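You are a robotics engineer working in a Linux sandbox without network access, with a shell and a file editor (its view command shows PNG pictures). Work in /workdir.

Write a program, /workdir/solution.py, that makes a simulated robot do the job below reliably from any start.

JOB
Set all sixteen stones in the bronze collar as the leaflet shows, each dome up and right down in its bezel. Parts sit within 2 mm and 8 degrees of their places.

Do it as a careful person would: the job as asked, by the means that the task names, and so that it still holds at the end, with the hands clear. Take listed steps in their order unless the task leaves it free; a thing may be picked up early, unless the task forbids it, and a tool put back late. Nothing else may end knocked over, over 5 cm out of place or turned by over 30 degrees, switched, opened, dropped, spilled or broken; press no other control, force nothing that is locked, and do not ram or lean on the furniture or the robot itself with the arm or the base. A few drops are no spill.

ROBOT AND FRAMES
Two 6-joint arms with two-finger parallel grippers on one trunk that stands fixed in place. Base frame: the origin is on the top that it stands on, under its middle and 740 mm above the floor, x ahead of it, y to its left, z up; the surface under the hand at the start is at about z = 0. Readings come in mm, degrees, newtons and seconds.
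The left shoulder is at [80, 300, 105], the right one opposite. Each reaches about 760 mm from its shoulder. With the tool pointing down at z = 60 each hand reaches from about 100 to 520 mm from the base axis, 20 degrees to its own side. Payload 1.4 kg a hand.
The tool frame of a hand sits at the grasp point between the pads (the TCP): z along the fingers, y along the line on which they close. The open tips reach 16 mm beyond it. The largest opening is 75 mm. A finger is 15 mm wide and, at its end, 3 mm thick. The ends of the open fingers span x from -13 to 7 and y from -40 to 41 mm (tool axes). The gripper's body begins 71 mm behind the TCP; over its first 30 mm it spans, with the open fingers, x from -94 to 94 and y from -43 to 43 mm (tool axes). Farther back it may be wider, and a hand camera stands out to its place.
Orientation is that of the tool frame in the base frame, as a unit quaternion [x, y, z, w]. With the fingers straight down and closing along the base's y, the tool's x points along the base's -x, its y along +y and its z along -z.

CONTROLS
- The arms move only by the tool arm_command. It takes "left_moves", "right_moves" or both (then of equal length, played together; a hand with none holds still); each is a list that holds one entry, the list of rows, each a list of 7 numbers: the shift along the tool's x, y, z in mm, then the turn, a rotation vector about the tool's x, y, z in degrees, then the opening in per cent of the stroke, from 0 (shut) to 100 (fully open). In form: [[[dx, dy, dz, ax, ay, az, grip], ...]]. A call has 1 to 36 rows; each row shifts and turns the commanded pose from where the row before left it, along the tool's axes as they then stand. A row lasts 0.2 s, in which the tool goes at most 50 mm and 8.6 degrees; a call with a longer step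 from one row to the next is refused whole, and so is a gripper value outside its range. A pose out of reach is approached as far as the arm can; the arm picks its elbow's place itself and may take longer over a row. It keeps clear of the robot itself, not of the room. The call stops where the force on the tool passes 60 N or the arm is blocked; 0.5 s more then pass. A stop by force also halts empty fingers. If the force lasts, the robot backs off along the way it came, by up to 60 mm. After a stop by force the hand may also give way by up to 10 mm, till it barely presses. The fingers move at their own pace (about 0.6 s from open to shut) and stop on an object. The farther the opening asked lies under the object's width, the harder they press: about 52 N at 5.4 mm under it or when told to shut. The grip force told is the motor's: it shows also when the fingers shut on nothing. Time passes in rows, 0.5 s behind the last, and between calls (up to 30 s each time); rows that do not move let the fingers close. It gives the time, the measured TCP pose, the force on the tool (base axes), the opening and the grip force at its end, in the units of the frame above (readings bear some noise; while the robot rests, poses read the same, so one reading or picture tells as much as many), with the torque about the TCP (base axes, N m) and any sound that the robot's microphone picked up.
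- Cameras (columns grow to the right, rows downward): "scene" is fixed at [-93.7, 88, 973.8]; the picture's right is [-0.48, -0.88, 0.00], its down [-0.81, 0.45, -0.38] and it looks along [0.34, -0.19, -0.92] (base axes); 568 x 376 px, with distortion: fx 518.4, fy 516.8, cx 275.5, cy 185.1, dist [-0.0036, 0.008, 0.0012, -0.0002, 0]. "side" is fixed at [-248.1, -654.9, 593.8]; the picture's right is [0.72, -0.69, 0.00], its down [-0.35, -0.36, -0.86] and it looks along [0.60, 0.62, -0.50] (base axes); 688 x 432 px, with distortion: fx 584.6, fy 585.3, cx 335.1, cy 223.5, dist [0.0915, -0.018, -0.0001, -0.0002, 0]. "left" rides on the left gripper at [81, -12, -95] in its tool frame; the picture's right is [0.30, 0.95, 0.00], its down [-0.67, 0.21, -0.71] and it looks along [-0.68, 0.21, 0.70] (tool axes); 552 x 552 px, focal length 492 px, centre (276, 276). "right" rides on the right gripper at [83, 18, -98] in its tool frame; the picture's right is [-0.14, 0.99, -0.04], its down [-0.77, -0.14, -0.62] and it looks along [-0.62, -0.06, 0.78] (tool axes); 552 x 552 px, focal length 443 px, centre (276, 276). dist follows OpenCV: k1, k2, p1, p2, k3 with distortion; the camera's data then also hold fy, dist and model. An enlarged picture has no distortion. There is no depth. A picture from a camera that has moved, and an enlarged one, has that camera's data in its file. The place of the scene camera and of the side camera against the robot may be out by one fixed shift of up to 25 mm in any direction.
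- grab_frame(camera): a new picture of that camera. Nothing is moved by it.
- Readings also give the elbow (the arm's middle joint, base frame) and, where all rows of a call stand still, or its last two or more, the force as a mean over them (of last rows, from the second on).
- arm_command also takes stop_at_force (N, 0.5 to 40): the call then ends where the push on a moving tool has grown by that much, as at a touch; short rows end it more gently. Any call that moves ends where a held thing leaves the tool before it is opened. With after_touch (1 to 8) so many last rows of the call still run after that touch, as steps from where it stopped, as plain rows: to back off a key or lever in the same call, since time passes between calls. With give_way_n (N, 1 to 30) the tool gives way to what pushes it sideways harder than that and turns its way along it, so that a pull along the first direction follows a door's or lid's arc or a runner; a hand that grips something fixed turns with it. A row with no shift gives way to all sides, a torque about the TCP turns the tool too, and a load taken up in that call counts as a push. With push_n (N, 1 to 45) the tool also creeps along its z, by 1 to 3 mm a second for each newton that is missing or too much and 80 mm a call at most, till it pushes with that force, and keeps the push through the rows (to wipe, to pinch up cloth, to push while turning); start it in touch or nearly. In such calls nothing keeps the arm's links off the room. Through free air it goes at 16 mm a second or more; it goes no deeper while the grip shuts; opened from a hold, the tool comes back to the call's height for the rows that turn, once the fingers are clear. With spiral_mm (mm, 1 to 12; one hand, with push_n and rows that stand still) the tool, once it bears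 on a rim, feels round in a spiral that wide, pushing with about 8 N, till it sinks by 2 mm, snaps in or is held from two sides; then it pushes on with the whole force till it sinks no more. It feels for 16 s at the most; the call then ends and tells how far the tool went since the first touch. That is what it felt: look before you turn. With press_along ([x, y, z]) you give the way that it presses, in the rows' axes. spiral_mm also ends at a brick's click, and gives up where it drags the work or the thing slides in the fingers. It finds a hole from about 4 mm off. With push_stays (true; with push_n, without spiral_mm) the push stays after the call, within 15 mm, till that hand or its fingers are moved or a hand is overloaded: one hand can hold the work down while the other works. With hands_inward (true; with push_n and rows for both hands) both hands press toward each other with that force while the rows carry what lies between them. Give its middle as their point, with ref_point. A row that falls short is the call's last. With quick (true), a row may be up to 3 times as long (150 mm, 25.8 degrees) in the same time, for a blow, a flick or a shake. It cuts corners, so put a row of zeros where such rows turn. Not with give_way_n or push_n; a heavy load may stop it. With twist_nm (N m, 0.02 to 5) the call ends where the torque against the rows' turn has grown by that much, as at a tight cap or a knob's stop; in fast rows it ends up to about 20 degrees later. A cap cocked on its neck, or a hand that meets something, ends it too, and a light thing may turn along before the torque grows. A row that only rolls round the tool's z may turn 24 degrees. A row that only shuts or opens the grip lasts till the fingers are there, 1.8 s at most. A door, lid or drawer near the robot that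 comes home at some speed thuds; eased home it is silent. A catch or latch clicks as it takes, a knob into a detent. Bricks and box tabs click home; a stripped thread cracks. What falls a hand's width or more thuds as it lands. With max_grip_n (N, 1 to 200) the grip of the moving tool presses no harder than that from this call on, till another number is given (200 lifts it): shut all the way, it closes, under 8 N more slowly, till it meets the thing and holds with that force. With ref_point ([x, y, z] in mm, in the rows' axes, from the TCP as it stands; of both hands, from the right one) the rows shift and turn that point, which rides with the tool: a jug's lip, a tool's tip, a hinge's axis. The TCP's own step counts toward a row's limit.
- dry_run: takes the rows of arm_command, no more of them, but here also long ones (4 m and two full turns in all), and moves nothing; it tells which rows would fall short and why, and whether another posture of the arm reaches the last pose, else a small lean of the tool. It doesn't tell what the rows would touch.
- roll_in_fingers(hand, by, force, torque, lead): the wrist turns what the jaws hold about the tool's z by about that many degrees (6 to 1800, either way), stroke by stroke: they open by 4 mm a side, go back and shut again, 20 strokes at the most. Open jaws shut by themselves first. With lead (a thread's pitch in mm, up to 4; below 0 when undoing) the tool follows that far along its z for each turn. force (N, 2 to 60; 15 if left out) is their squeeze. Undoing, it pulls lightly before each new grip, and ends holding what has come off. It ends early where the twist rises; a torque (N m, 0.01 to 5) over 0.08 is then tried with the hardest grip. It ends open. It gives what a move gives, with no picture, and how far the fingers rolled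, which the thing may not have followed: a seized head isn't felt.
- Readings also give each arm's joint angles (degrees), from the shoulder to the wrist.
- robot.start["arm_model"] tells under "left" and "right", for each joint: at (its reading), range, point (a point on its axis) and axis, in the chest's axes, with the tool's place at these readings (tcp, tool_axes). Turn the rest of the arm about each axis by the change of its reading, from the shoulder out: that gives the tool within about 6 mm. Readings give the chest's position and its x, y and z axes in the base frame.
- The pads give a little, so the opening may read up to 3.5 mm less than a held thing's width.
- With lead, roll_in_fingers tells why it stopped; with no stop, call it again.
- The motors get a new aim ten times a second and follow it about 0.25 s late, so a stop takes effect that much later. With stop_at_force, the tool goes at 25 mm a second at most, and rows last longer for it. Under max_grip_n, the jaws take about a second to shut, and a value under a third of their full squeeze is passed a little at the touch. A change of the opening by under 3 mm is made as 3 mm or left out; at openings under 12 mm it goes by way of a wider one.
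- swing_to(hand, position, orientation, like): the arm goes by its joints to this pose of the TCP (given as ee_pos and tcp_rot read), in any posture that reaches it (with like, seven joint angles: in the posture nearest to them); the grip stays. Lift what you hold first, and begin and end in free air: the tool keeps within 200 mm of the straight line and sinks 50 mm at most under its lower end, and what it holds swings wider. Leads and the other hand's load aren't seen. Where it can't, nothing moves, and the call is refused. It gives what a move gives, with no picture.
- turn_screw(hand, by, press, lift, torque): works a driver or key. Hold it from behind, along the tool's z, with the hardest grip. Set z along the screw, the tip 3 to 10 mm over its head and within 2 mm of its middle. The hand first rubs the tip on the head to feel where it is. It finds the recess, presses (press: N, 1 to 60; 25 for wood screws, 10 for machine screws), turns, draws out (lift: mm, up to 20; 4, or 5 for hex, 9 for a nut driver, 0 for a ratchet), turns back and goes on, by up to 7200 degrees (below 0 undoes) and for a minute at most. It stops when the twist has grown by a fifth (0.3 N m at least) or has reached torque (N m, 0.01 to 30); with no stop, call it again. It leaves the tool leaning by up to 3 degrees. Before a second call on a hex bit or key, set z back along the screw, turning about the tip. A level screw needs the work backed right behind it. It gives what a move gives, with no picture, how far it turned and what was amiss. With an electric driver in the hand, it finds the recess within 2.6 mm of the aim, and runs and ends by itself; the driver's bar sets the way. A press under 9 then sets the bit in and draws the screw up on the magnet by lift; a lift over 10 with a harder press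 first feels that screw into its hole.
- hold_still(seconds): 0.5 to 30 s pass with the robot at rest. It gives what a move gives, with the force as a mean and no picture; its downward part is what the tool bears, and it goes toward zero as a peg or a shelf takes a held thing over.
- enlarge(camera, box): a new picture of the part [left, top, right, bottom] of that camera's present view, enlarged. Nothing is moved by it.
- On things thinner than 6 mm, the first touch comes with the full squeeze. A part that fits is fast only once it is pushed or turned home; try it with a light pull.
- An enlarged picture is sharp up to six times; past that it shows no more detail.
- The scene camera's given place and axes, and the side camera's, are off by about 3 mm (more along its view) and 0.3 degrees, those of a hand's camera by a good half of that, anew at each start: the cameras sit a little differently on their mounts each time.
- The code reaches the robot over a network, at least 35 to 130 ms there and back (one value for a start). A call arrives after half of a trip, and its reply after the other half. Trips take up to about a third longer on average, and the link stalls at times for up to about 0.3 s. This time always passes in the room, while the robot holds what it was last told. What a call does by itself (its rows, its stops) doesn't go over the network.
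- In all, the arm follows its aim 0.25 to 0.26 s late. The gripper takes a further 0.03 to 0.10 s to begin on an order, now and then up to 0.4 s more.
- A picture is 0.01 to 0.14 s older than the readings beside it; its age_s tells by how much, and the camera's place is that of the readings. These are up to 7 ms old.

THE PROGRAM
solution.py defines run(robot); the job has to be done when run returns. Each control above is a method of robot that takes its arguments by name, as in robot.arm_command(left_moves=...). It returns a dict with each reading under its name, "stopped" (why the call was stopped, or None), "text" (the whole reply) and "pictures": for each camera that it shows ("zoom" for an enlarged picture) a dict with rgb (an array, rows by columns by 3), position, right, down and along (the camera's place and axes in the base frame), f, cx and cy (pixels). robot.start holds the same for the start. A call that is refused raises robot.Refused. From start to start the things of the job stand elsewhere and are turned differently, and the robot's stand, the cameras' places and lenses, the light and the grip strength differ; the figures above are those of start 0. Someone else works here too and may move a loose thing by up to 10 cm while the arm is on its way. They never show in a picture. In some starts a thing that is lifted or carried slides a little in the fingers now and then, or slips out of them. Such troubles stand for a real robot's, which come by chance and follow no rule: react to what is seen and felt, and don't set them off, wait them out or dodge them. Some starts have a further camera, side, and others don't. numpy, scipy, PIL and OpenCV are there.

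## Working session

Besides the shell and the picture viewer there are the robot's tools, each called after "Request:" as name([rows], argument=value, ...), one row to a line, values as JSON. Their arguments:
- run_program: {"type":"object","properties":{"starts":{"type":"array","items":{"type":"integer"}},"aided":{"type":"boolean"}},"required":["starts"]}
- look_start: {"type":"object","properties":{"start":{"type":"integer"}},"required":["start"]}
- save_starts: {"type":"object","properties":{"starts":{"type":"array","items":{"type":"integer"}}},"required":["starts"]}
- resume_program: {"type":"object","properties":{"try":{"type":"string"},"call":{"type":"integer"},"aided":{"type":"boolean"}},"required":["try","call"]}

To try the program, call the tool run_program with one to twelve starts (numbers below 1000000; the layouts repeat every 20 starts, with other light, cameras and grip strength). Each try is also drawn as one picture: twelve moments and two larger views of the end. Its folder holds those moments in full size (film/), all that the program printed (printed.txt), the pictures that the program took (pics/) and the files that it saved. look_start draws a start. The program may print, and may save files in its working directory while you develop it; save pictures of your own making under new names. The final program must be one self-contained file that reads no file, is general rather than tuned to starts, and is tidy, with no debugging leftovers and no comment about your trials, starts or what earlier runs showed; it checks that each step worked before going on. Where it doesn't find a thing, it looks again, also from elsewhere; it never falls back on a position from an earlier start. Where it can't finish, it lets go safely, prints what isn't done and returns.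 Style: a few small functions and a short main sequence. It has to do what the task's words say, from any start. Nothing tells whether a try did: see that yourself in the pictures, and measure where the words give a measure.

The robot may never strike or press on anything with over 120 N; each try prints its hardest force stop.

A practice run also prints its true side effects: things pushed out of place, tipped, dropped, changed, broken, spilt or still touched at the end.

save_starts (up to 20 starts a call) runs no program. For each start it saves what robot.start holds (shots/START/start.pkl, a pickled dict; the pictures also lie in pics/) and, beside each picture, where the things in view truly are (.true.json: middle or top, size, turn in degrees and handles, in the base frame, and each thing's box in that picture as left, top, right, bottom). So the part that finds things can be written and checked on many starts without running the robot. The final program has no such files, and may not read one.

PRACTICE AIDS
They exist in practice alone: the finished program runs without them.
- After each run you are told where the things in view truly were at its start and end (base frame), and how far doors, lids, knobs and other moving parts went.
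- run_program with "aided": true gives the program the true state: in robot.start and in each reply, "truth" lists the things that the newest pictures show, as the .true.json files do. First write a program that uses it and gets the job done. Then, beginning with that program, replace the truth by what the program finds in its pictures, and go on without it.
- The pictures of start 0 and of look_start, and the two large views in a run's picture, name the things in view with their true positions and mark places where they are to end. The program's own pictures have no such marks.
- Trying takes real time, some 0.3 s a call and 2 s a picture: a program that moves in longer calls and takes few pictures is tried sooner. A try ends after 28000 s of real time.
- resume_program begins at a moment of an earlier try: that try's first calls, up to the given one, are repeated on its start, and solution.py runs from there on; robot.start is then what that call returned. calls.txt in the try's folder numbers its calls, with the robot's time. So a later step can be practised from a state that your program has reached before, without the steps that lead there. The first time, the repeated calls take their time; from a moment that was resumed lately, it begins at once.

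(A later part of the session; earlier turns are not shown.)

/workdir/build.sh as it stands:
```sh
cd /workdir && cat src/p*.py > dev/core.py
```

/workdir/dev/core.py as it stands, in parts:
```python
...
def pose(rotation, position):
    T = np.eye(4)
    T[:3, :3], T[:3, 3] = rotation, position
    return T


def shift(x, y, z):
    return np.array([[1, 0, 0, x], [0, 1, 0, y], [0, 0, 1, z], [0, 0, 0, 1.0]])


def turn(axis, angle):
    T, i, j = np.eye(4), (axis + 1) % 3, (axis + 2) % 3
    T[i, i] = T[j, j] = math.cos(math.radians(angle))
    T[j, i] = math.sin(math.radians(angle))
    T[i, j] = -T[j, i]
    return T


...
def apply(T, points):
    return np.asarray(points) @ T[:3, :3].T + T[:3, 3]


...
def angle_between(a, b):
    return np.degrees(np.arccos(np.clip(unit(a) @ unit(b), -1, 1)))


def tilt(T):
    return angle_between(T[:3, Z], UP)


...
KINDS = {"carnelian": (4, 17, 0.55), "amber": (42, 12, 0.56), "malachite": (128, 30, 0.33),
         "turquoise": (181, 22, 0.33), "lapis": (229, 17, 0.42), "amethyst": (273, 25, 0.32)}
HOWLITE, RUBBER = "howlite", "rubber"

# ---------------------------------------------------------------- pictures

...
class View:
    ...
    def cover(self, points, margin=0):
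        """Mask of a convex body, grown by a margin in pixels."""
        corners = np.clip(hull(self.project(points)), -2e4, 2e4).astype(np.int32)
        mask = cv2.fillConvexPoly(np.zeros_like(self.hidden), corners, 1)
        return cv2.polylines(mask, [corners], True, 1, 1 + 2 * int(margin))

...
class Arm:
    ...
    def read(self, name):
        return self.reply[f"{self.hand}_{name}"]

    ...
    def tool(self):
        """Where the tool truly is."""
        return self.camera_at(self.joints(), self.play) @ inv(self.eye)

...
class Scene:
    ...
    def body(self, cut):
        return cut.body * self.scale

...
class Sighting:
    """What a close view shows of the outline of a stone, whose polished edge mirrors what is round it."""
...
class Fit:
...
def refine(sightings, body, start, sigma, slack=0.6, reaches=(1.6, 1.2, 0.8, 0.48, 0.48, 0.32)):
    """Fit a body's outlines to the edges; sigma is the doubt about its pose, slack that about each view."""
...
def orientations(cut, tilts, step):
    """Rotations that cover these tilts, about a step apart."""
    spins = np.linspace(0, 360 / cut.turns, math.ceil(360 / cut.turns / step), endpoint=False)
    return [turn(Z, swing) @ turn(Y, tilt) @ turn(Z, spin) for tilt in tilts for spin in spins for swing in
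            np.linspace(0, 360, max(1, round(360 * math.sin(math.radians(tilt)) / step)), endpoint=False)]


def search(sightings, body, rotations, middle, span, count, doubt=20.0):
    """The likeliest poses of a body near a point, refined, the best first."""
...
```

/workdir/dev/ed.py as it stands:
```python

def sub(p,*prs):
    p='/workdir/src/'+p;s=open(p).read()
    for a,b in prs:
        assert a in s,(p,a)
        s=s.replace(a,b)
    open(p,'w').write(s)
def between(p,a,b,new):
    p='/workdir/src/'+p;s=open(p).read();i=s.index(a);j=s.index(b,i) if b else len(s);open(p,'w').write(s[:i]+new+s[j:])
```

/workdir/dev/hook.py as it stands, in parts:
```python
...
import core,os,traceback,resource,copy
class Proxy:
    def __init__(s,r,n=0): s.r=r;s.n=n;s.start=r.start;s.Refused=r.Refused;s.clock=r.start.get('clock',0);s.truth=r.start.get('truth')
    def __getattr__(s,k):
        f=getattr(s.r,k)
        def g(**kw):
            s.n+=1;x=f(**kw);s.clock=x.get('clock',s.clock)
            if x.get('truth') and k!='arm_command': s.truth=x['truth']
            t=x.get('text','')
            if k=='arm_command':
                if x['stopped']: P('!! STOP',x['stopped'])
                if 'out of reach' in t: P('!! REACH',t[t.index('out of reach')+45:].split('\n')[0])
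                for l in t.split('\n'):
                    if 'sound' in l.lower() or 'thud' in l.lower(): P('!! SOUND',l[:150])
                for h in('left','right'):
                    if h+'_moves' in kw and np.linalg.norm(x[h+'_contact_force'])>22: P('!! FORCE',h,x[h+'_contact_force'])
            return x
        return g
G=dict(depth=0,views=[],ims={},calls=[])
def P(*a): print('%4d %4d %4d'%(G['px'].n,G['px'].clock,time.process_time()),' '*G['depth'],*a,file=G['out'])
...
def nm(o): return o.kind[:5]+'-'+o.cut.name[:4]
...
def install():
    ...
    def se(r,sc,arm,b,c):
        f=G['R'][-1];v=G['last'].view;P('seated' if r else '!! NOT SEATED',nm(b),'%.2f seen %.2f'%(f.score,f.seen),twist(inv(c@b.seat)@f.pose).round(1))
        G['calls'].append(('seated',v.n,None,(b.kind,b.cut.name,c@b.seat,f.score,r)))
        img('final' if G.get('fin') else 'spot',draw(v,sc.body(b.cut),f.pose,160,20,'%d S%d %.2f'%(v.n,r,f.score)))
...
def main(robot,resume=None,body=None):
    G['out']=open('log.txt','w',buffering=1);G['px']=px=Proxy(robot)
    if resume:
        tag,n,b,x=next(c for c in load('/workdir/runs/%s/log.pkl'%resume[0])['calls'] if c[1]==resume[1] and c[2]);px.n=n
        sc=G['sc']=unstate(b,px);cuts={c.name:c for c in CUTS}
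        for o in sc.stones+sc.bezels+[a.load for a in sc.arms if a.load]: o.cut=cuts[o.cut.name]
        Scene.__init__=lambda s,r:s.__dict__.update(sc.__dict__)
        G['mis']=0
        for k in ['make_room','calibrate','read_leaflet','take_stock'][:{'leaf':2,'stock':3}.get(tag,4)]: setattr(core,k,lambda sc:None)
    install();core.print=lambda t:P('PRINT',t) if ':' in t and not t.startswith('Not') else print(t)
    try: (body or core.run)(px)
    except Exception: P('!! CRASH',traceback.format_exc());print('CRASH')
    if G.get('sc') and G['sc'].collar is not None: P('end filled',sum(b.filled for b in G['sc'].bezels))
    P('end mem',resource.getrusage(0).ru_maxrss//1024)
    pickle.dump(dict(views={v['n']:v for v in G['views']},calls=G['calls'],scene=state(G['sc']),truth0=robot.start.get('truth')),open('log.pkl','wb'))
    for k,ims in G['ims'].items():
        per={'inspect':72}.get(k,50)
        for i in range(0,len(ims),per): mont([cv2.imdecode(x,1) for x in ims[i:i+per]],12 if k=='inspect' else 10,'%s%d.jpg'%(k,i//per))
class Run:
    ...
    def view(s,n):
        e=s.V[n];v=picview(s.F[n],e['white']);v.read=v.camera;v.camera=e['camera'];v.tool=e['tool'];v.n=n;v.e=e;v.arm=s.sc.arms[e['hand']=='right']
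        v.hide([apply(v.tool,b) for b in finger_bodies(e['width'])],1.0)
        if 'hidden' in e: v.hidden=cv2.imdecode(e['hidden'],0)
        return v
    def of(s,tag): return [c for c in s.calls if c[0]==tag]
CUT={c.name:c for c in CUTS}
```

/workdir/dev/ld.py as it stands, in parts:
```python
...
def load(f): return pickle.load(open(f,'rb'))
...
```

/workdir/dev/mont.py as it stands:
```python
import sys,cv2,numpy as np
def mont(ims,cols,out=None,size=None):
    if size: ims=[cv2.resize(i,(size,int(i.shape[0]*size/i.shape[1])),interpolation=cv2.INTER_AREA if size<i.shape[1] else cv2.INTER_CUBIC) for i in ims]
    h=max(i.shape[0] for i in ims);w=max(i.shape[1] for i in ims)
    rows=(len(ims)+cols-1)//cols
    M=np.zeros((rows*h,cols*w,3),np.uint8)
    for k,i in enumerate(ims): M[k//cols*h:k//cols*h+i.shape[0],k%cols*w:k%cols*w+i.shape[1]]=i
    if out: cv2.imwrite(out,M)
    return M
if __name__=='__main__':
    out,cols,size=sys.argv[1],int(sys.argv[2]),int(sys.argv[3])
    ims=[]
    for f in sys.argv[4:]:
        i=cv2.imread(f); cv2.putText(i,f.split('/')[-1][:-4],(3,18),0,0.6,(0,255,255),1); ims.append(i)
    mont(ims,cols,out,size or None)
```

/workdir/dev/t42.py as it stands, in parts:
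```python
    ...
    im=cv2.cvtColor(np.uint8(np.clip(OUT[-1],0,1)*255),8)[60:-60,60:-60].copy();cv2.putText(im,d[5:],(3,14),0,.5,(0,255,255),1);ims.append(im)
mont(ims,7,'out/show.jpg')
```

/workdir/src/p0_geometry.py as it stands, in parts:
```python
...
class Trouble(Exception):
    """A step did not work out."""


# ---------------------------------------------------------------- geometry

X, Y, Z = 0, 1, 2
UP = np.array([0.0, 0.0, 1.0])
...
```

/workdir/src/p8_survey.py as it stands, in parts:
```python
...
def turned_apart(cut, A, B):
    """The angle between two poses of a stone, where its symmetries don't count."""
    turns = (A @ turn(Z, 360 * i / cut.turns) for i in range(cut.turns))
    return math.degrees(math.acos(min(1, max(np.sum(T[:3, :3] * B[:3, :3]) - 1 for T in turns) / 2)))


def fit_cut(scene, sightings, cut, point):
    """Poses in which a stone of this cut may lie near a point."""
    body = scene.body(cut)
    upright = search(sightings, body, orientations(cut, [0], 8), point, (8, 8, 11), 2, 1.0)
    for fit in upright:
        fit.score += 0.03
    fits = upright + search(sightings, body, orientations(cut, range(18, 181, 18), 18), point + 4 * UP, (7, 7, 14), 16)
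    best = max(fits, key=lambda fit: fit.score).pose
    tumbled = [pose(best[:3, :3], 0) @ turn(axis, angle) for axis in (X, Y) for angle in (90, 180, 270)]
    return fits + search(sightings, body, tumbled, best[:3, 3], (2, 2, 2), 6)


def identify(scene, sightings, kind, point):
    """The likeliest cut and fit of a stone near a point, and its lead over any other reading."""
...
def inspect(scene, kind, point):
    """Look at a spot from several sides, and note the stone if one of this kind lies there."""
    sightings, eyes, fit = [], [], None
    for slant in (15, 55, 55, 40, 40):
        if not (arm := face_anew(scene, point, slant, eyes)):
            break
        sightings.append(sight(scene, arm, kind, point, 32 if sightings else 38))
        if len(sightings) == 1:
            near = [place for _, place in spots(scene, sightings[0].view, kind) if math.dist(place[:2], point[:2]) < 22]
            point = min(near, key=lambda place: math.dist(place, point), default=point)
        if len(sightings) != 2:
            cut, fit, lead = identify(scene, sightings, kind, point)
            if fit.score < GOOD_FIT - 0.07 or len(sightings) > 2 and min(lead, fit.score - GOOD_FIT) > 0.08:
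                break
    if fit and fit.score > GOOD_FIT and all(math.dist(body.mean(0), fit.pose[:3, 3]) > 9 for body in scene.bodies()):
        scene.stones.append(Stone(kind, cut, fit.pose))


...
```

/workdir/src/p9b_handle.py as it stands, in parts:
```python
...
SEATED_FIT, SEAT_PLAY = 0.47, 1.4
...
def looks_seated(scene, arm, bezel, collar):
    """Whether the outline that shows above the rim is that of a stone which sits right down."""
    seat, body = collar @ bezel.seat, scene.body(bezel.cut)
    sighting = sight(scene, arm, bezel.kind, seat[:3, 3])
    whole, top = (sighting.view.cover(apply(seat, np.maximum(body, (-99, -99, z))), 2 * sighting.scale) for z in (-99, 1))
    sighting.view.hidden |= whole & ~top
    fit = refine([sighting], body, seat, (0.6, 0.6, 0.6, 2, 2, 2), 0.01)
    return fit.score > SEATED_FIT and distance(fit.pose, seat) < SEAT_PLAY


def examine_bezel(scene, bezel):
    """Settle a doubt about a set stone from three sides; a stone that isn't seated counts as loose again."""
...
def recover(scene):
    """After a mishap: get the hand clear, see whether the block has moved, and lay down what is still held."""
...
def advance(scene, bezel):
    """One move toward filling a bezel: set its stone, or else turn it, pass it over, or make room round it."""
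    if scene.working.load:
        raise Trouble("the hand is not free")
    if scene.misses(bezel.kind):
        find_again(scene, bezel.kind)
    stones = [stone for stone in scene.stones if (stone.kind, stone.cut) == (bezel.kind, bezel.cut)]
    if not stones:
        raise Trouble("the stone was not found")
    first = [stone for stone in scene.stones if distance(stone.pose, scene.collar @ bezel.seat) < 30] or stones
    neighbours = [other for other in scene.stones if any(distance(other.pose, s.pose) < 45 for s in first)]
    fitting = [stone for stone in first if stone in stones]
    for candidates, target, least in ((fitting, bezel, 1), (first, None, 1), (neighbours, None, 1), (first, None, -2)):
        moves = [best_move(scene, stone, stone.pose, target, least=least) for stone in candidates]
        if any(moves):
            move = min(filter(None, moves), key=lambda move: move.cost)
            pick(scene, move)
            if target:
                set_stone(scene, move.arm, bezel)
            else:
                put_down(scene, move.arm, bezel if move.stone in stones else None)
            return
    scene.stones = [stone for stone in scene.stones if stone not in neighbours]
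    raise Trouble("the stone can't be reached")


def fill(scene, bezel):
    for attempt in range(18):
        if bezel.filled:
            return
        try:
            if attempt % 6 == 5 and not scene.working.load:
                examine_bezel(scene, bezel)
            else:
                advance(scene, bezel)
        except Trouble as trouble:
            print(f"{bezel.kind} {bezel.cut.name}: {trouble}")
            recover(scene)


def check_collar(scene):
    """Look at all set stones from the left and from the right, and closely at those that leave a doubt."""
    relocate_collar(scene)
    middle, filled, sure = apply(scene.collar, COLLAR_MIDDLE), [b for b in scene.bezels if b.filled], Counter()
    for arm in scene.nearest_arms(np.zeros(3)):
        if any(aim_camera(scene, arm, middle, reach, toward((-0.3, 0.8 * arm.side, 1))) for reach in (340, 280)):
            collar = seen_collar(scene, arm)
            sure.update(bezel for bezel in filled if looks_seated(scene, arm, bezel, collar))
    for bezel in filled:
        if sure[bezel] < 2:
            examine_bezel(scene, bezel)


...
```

```bash
cd /workdir && nproc && cat > dev/t46.py <<'E'
from hook import *
import collections,multiprocessing as mp
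def one(name):
    r=Run(name);sc=r.sc;R=[]
    for c in r.of('spot')[:120]:
        k,cn,e,T,s,held=c[3]
        if s<.3 or held and c[1]%3: continue
        v=r.view(c[1]);T=v.tool@T;S=[Sighting(v,k,T[:3,3])];b=sc.body(CUT[cn])
        a,f=[max(refine(S,b,T@shift(0,0,z)@turn(Y,fl),(1,1,1,1,1,2),.01).score for z in zs) for fl,zs in((0,(0,)),(180,(0,-1.2,-2.5)))]
        R.append(('held' if held else 'lying',k,cn,name,c[1],a,f))
    for c in r.of('seated')[:70]:
        k,cn,T,s,ok=c[3]
        if s<.3: continue
        v=r.view(c[1]);S=Sighting(v,k,T[:3,3]);b=sc.body(CUT[cn])
        w,t=(v.cover(apply(T,np.maximum(b,(-99,-99,z))),2*S.scale) for z in(-99,1));v.hidden|=w&~t
        a,f=[refine([S],b,T@turn(Y,fl),(.6,.6,.6,2,2,2),.01).score for fl in(0,180)]
        R.append(('seated',k,cn,name,c[1],a,f))
    return R
if __name__=='__main__':
    R=sum(mp.Pool(3).map(one,sys.argv[1:]),[])
    for t in('lying','held','seated'):
        d=np.array([x[5]-x[6] for x in R if x[0]==t]);print(t,len(d),np.percentile(d,[0,1,5,25,50,90]),np.percentile([x[6] for x in R if x[0]==t],[5,50,95]))
        print([(x[1][:3],x[2][:4],x[3][-2:],x[4],round(float(x[5]),2),round(float(x[6]),2)) for x in R if x[0]==t and x[5]-x[6]<0][:14])
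E
time python dev/t46.py 019_start3 019_start4 019_start13 020_start16 020_start27 020_start28 020_start32 020_start35 020_start37 020_start38
```

```text
2
lying 213 [-0.35 -0.15 -0.08  0.02  0.06  0.14] [0.53 0.72 0.88]
[('amb', 'squa', 't4', 634, 0.93, 0.94), ('mal', 'cabo', '13', 836, 0.66, 0.69), ('mal', 'cabo', '13', 920, 0.79, 0.87), ('amb', 'squa', '16', 764, 0.72, 0.74), ('tur', 'drop', '16', 1152, 0.75, 0.75), ('ame', 'oval', '16', 1479, 0.49, 0.55), ('tur', 'drop', '28', 1023, 0.68, 0.71), ('lap', 'larg', '32', 865, 0.73, 0.89), ('lap', 'larg', '32', 917, 0.77, 0.88), ('lap', 'larg', '32', 1035, 0.73, 0.82), ('tur', 'drop', '32', 1236, 0.8, 0.82), ('mal', 'cabo', '35', 833, 0.71, 0.81), ('lap', 'larg', '35', 909, 0.64, 0.73), ('lap', 'larg', '35', 954, 0.82, 0.94)]
held 187 [-0.15 -0.13 -0.06  0.    0.03  0.09] [0.59 0.83 0.95]
[('how', 'hexa', 't3', 633, 0.41, 0.53), ('tur', 'drop', 't3', 984, 0.84, 0.85), ('amb', 'squa', 't4', 612, 0.64, 0.69), ('tur', 'drop', 't4', 1059, 0.93, 0.94), ('mal', 'drop', 't4', 1131, 0.97, 0.98), ('amb', 'squa', '13', 615, 0.79, 0.79), ('lap', 'squa', '13', 819, 0.78, 0.83), ('mal', 'cabo', '13', 855, 0.79, 0.82), ('mal', 'cabo', '13', 975, 0.57, 0.61), ('lap', 'larg', '13', 1017, 0.92, 0.93), ('tur', 'drop', '13', 1092, 0.62, 0.73), ('mal', 'drop', '13', 1116, 0.68, 0.69), ('mal', 'drop', '13', 1161, 0.63, 0.76), ('amb', 'squa', '16', 735, 0.63, 0.74)]
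seated 512 [-0.13 -0.1  -0.05  0.06  0.17  0.5 ] [0.17 0.6  0.83]
[('lap', 'squa', 't3', 828, 0.75, 0.82), ('lap', 'larg', 't3', 971, 0.71, 0.76), ('tur', 'drop', 't3', 1008, 0.75, 0.82), ('tur', 'drop', 't3', 1040, 0.79, 0.84), ('mal', 'drop', 't3', 1163, 0.75, 0.81), ('tur', 'drop', 't4', 962, 0.83, 0.86), ('ame', 'oval', 't4', 1272, 0.74, 0.77), ('amb', 'squa', '13', 662, 0.83, 0.87), ('mal', 'cabo', '13', 866, 0.64, 0.75), ('mal', 'cabo', '13', 993, 0.66, 0.67), ('lap', 'larg', '13', 1030, 0.75, 0.83), ('tur', 'drop', '13', 1067, 0.82, 0.86), ('tur', 'drop', '13', 1105, 0.63, 0.69), ('mal', 'drop', '13', 1174, 0.66, 0.7)]
real	0m27.673s
user	0m46.354s
sys	0m3.081s
```

```bash
cd /workdir && python - <<'E'
import sys;sys.path.insert(0,'dev')
from ed import *
between('p8_survey.py','    best = max(fits, key=lambda fit: fit.score).pose\n    tumbled','def identify','''    for turns in (product((X, Y), (90, 180, 270)), [(Y, 0), (Y, 180)] * 2):
        for axis, angle in turns:
            best = max(fits, key=lambda fit: fit.score).pose
            tumbled = [pose(best[:3, :3], 0) @ turn(axis, angle) @ turn(Z, spin) for spin in (-8, 0, 8)]
            fits += search(sightings, body, tumbled, best[:3, 3], (3, 3, 3), 2)
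    return fits


''')
E
sh build.sh; cat > dev/t47.py <<'E'
from hook import *
import multiprocessing as mp
cv2.setNumThreads(1)
def one(name):
    r=Run(name);R=[]
    for c in [c for c in r.of('inspect') if c[3][4]]:
        k,p,ns,F,ok=c[3];S=[Sighting(r.view(n),k,r.V[n]['p']) for n in ns];cn=max(F,key=lambda k:F[k][0]);cut=CUT[cn]
        fits=fit_cut(r.sc,S,cut,r.V[ns[-1]]['p']);b=max(fits,key=lambda f:f.score);rv=max([f for f in fits if turned_apart(cut,f.pose,b.pose)>20],key=lambda f:f.score)
        R.append((name,c[1],k,cn,ns,F[cn],b,rv))
    return R
if __name__=='__main__':
    R=sum(mp.Pool(2).map(one,sys.argv[1:],1),[]);pickle.dump(R,open('out/insp.pkl','wb'))
    print(len(R),np.percentile([x[6].score-x[7].score for x in R],[0,2,5,10,25,50,75]))
    for name,n,k,cn,ns,o,b,rv in R:
        fl=angle_between(o[1][:3,2],b.pose[:3,2])
        if fl>20 or b.score-rv.score<.06 or tilt(b.pose)>150: print(name[-2:],n,k[:4],cn[:4],len(ns),'was %.2f t%.0f now %.2f t%.0f flip %.0f rival %.2f t%.0f'%(o[0],tilt(o[1]),b.score,tilt(b.pose),fl,rv.score,tilt(rv.pose)))
E
time OMP_NUM_THREADS=1 python dev/t47.py 019_start3 019_start4 019_start13 020_start16 020_start27 020_start28 020_start32 020_start35 020_start37 020_start38
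```

```text
232 [0.   0.03 0.04 0.06 0.09 0.11 0.14]
t3 486 lapi squa 5 was 0.75 t1 now 0.75 t1 flip 0 rival 0.70 t180
t4 374 mala cabo 5 was 0.70 t2 now 0.70 t1 flip 0 rival 0.68 t179
t4 427 turq drop 5 was 0.79 t1 now 0.79 t1 flip 0 rival 0.74 t178
13 334 ambe squa 3 was 0.69 t0 now 0.69 t0 flip 0 rival 0.66 t180
13 349 mala cabo 3 was 0.94 t179 now 0.93 t179 flip 0 rival 0.83 t1
13 383 mala drop 5 was 0.65 t0 now 0.69 t0 flip 0 rival 0.67 t178
13 404 mala drop 5 was 0.72 t1 now 0.73 t0 flip 1 rival 0.68 t179
13 448 turq drop 5 was 0.67 t3 now 0.71 t1 flip 3 rival 0.65 t179
13 499 lapi squa 5 was 0.79 t0 now 0.81 t1 flip 1 rival 0.77 t179
13 796 lapi squa 5 was 0.70 t1 now 0.70 t1 flip 0 rival 0.67 t91
16 416 mala drop 5 was 0.69 t1 now 0.69 t1 flip 0 rival 0.65 t179
16 476 turq drop 3 was 0.63 t0 now 0.77 t1 flip 0 rival 0.71 t178
16 543 lapi squa 5 was 0.70 t179 now 0.70 t180 flip 1 rival 0.62 t90
16 838 lapi squa 5 was 0.79 t0 now 0.79 t0 flip 0 rival 0.75 t180
16 910 lapi squa 3 was 0.77 t179 now 0.78 t179 flip 0 rival 0.68 t0
27 341 ambe squa 5 was 0.73 t0 now 0.74 t1 flip 1 rival 0.68 t178
27 361 ambe squa 5 was 0.72 t0 now 0.73 t1 flip 0 rival 0.67 t179
27 531 amet oval 5 was 0.71 t0 now 0.72 t0 flip 0 rival 0.66 t180
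28 355 ambe squa 4 was 0.90 t179 now 0.90 t179 flip 0 rival 0.75 t1
28 375 ambe squa 5 was 0.82 t0 now 0.82 t0 flip 0 rival 0.81 t180
32 515 lapi larg 3 was 0.66 t179 now 0.71 t1 flip 179 rival 0.66 t179
32 590 howl hexa 5 was 0.80 t0 now 0.80 t0 flip 0 rival 0.75 t179
32 912 lapi larg 4 was 0.57 t90 now 0.78 t90 flip 179 rival 0.60 t89
32 970 lapi larg 3 was 0.77 t180 now 0.79 t179 flip 0 rival 0.67 t2
32 1029 lapi larg 3 was 0.59 t89 now 0.70 t90 flip 180 rival 0.60 t89
32 1064 lapi larg 3 was 0.72 t179 now 0.72 t179 flip 0 rival 0.64 t1
35 455 lapi larg 3 was 0.70 t179 now 0.81 t0 flip 179 rival 0.70 t179
35 947 lapi larg 5 was 0.62 t89 now 0.70 t90 flip 179 rival 0.65 t89
35 1006 lapi larg 3 was 0.93 t179 now 0.92 t180 flip 1 rival 0.76 t2
37 295 carn oval 5 was 0.60 t179 now 0.65 t2 flip 179 rival 0.60 t179
37 315 ambe squa 5 was 0.70 t0 now 0.75 t1 flip 0 rival 0.71 t179
37 347 mala drop 5 was 0.64 t180 now 0.68 t0 flip 180 rival 0.64 t180
37 453 lapi larg 3 was 0.70 t179 now 0.83 t0 flip 179 rival 0.72 t179
37 473 lapi squa 5 was 0.81 t0 now 0.81 t0 flip 0 rival 0.77 t180
37 930 lapi squa 3 was 0.81 t0 now 0.81 t0 flip 0 rival 0.79 t179
37 15495 carn oval 4 was 0.58 t90 now 0.77 t90 flip 179 rival 0.58 t90
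37 15534 carn oval 3 was 0.90 t178 now 0.90 t178 flip 0 rival 0.78 t2
38 529 ambe squa 5 was 0.62 t1 now 0.67 t0 flip 1 rival 0.61 t179
38 579 mala drop 5 was 0.74 t0 now 0.74 t1 flip 1 rival 0.70 t178
38 631 turq drop 3 was 0.86 t179 now 0.91 t179 flip 0 rival 0.74 t2
38 674 lapi larg 5 was 0.73 t2 now 0.73 t2 flip 0 rival 0.68 t178
38 694 lapi squa 5 was 0.76 t0 now 0.78 t1 flip 0 rival 0.73 t179
real	2m54.767s
user	5m36.688s
sys	0m2.165s
```

```bash
cd /workdir && python - <<'E'
import sys;sys.path.insert(0,'dev')
from ed import *
between('p8_survey.py','def fit_cut','def identify','''def fit_cut(scene, sightings, cut, point):
    """Poses in which a stone of this cut may lie near a point; upright ones are a little likelier."""
    body = scene.body(cut)
    fits = search(sightings, body, orientations(cut, [0], 8), point, (8, 8, 11), 2, 1.0)
    fits += search(sightings, body, orientations(cut, range(18, 181, 18), 18), point + 4 * UP, (7, 7, 14), 16)
    for axis, angle in (*product((X, Y), (90, 180, 270)), *[(Y, 0), (Y, 180)] * 2):
        best = max(fits, key=lambda fit: fit.score).pose
        tumbled = [pose(best[:3, :3], 0) @ turn(axis, angle) @ turn(Z, spin) for spin in (-8, 0, 8)]
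        fits += search(sightings, body, tumbled, best[:3, 3], (3, 3, 3), 2)
    return [Fit(fit.pose, fit.score + 0.03 * (tilt(fit.pose) < 3), fit.seen) for fit in fits]


''')
sub('p8_survey.py',("(15, 55, 55, 40, 40)","(15, 55, 55, 68, 40)"))
sub('p9b_handle.py',('''    """Whether the outline that shows above the rim is that of a stone which sits right down."""''','''    """Whether the outline that shows above the rim is that of a stone which sits dome up and right down."""'''),
('''    fit = refine([sighting], body, seat, (0.6, 0.6, 0.6, 2, 2, 2), 0.01)
    return fit.score > SEATED_FIT and''','''    fit, flipped = (refine([sighting], body, seat @ turn(Y, flip), (0.6, 0.6, 0.6, 2, 2, 2), 0.01) for flip in (0, 180))
    return fit.score > max(SEATED_FIT, flipped.score - 0.1) and'''),
('''        raise Trouble("the stone was not found")''','''        raise Lost("the stone was not found")'''))
between('p9b_handle.py','def fill(','def check_collar','''def fill(scene, bezel):
    """Work on a bezel until its stone is set, or else stop the job there."""
    attempts = losses = 0
    while not bezel.filled:
        attempts += 1
        if attempts > 18 or losses > 1:
            raise Trouble(f"a {bezel.kind} {bezel.cut.name} could not be set")
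        try:
            if attempts % 8 == 0 and not scene.working.load:
                examine_bezel(scene, bezel)
            else:
                advance(scene, bezel)
        except Trouble as trouble:
            print(f"{bezel.kind} {bezel.cut.name}: {trouble}")
            losses += isinstance(trouble, Lost)
            recover(scene)


''')
sub('p0_geometry.py',('''    """A step did not work out."""
''','''    """A step did not work out."""


class Lost(Trouble):
    """A search of the whole bench did not turn up a stone."""
'''))
s=open('dev/hook.py').read()
s=s.replace("f=G['R'][-1];v=G['last'].view;P('seated' if r else '!! NOT SEATED',nm(b),'%.2f seen %.2f'%(f.score,f.seen)","f=G['R'][-2];v=G['last'].view;P('seated' if r else '!! NOT SEATED' if f.seen>.3 else 'unseen',nm(b),'%.2f fl %.2f seen %.2f'%(f.score,G['R'][-1].score,f.seen)")
s=s.replace("            s.n+=1;x=f(**kw)","            if s.n>CAP: raise Cap()\n            s.n+=1;x=f(**kw)").replace("class Proxy:","CAP=2700\nclass Cap(BaseException): pass\nclass Proxy:").replace("    except Exception: P('!! CRASH',traceback.format_exc());print('CRASH')","    except Cap: P('!! CAP');print('CAP')\n    except Exception: P('!! CRASH',traceback.format_exc());print('CRASH')")
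open('dev/hook.py','w').write(s)
E
sh build.sh; python -c "
import sys;sys.path.insert(0,'dev');import hook"; ls shots
```

```text
0
1
10
11
12
13
14
15
16
17
18
19
2
3
4
5
6
7
8
9
```

Request:
save_starts(starts=[100,101,102,103,104,105,106,107,108,109,110,111,112,113,114,115,116,117,118,119])

```text
shots/100: start.pkl, pics/000_scene.true.json, pics/000_right.true.json, pics/000_left.true.json, pics/000_side.true.json
shots/101: start.pkl, pics/000_scene.true.json, pics/000_right.true.json, pics/000_left.true.json, pics/000_side.true.json
shots/102: start.pkl, pics/000_scene.true.json, pics/000_right.true.json, pics/000_left.true.json, pics/000_side.true.json
shots/103: start.pkl, pics/000_scene.true.json, pics/000_right.true.json, pics/000_left.true.json, pics/000_side.true.json
shots/104: start.pkl, pics/000_scene.true.json, pics/000_right.true.json, pics/000_left.true.json, pics/000_side.true.json
shots/105: start.pkl, pics/000_scene.true.json, pics/000_right.true.json, pics/000_left.true.json, pics/000_side.true.json
shots/106: start.pkl, pics/000_scene.true.json, pics/000_right.true.json, pics/000_left.true.json, pics/000_side.true.json
shots/107: start.pkl, pics/000_scene.true.json, pics/000_right.true.json, pics/000_left.true.json, pics/000_side.true.json
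shots/108: start.pkl, pics/000_scene.true.json, pics/000_right.true.json, pics/000_left.true.json, pics/000_side.true.json
shots/109: start.pkl, pics/000_scene.true.json, pics/000_right.true.json, pics/000_left.true.json, pics/000_side.true.json
shots/110: start.pkl, pics/000_scene.true.json, pics/000_right.true.json, pics/000_left.true.json, pics/000_side.true.json
shots/111: start.pkl, pics/000_scene.true.json, pics/000_right.true.json, pics/000_left.true.json, pics/000_side.true.json
shots/112: start.pkl, pics/000_scene.true.json, pics/000_right.true.json, pics/000_left.true.json, pics/000_side.true.json
shots/113: start.pkl, pics/000_scene.true.json, pics/000_right.true.json, pics/000_left.true.json, pics/000_side.true.json
shots/114: start.pkl, pics/000_scene.true.json, pics/000_right.true.json, pics/000_left.true.json, pics/000_side.true.json
shots/115: start.pkl, pics/000_scene.true.json, pics/000_right.true.json, pics/000_left.true.json, pics/000_side.true.json
shots/116: start.pkl, pics/000_scene.true.json, pics/000_right.true.json, pics/000_left.true.json, pics/000_side.true.json
shots/117: start.pkl, pics/000_scene.true.json, pics/000_right.true.json, pics/000_left.true.json, pics/000_side.true.json
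shots/118: start.pkl, pics/000_scene.true.json, pics/000_right.true.json, pics/000_left.true.json, pics/000_side.true.json
shots/119: start.pkl, pics/000_scene.true.json, pics/000_right.true.json, pics/000_left.true.json, pics/000_side.true.json
```

```bash
cd /workdir && python - <<'E'
import sys;sys.path.insert(0,'dev')
from ld import *
ims=[]
for s in range(100,120):
    st=load('shots/%d/start.pkl'%s);im=cv2.resize(np.ascontiguousarray(st['pictures']['scene']['rgb'][:,:,::-1]),(384,254),interpolation=cv2.INTER_AREA);cv2.putText(im,str(s),(3,14),0,.5,(0,255,255),1);ims.append(im)
    o={(t['name'],tuple(t['centre']),tuple(t['size'])) for f in glob.glob('shots/%d/pics/*.true.json'%s) for t in json.load(open(f))['things'] if not any(k in t['name'] for k in(*KINDS,HOWLITE,'block'))}
    if o: print(s,o)
mont(ims,5,'out/show.jpg')
E
```

```text
115 {('second stone board', (318.0, -290.0, -2.0), (121.0, 217.0, 9.0))}
```

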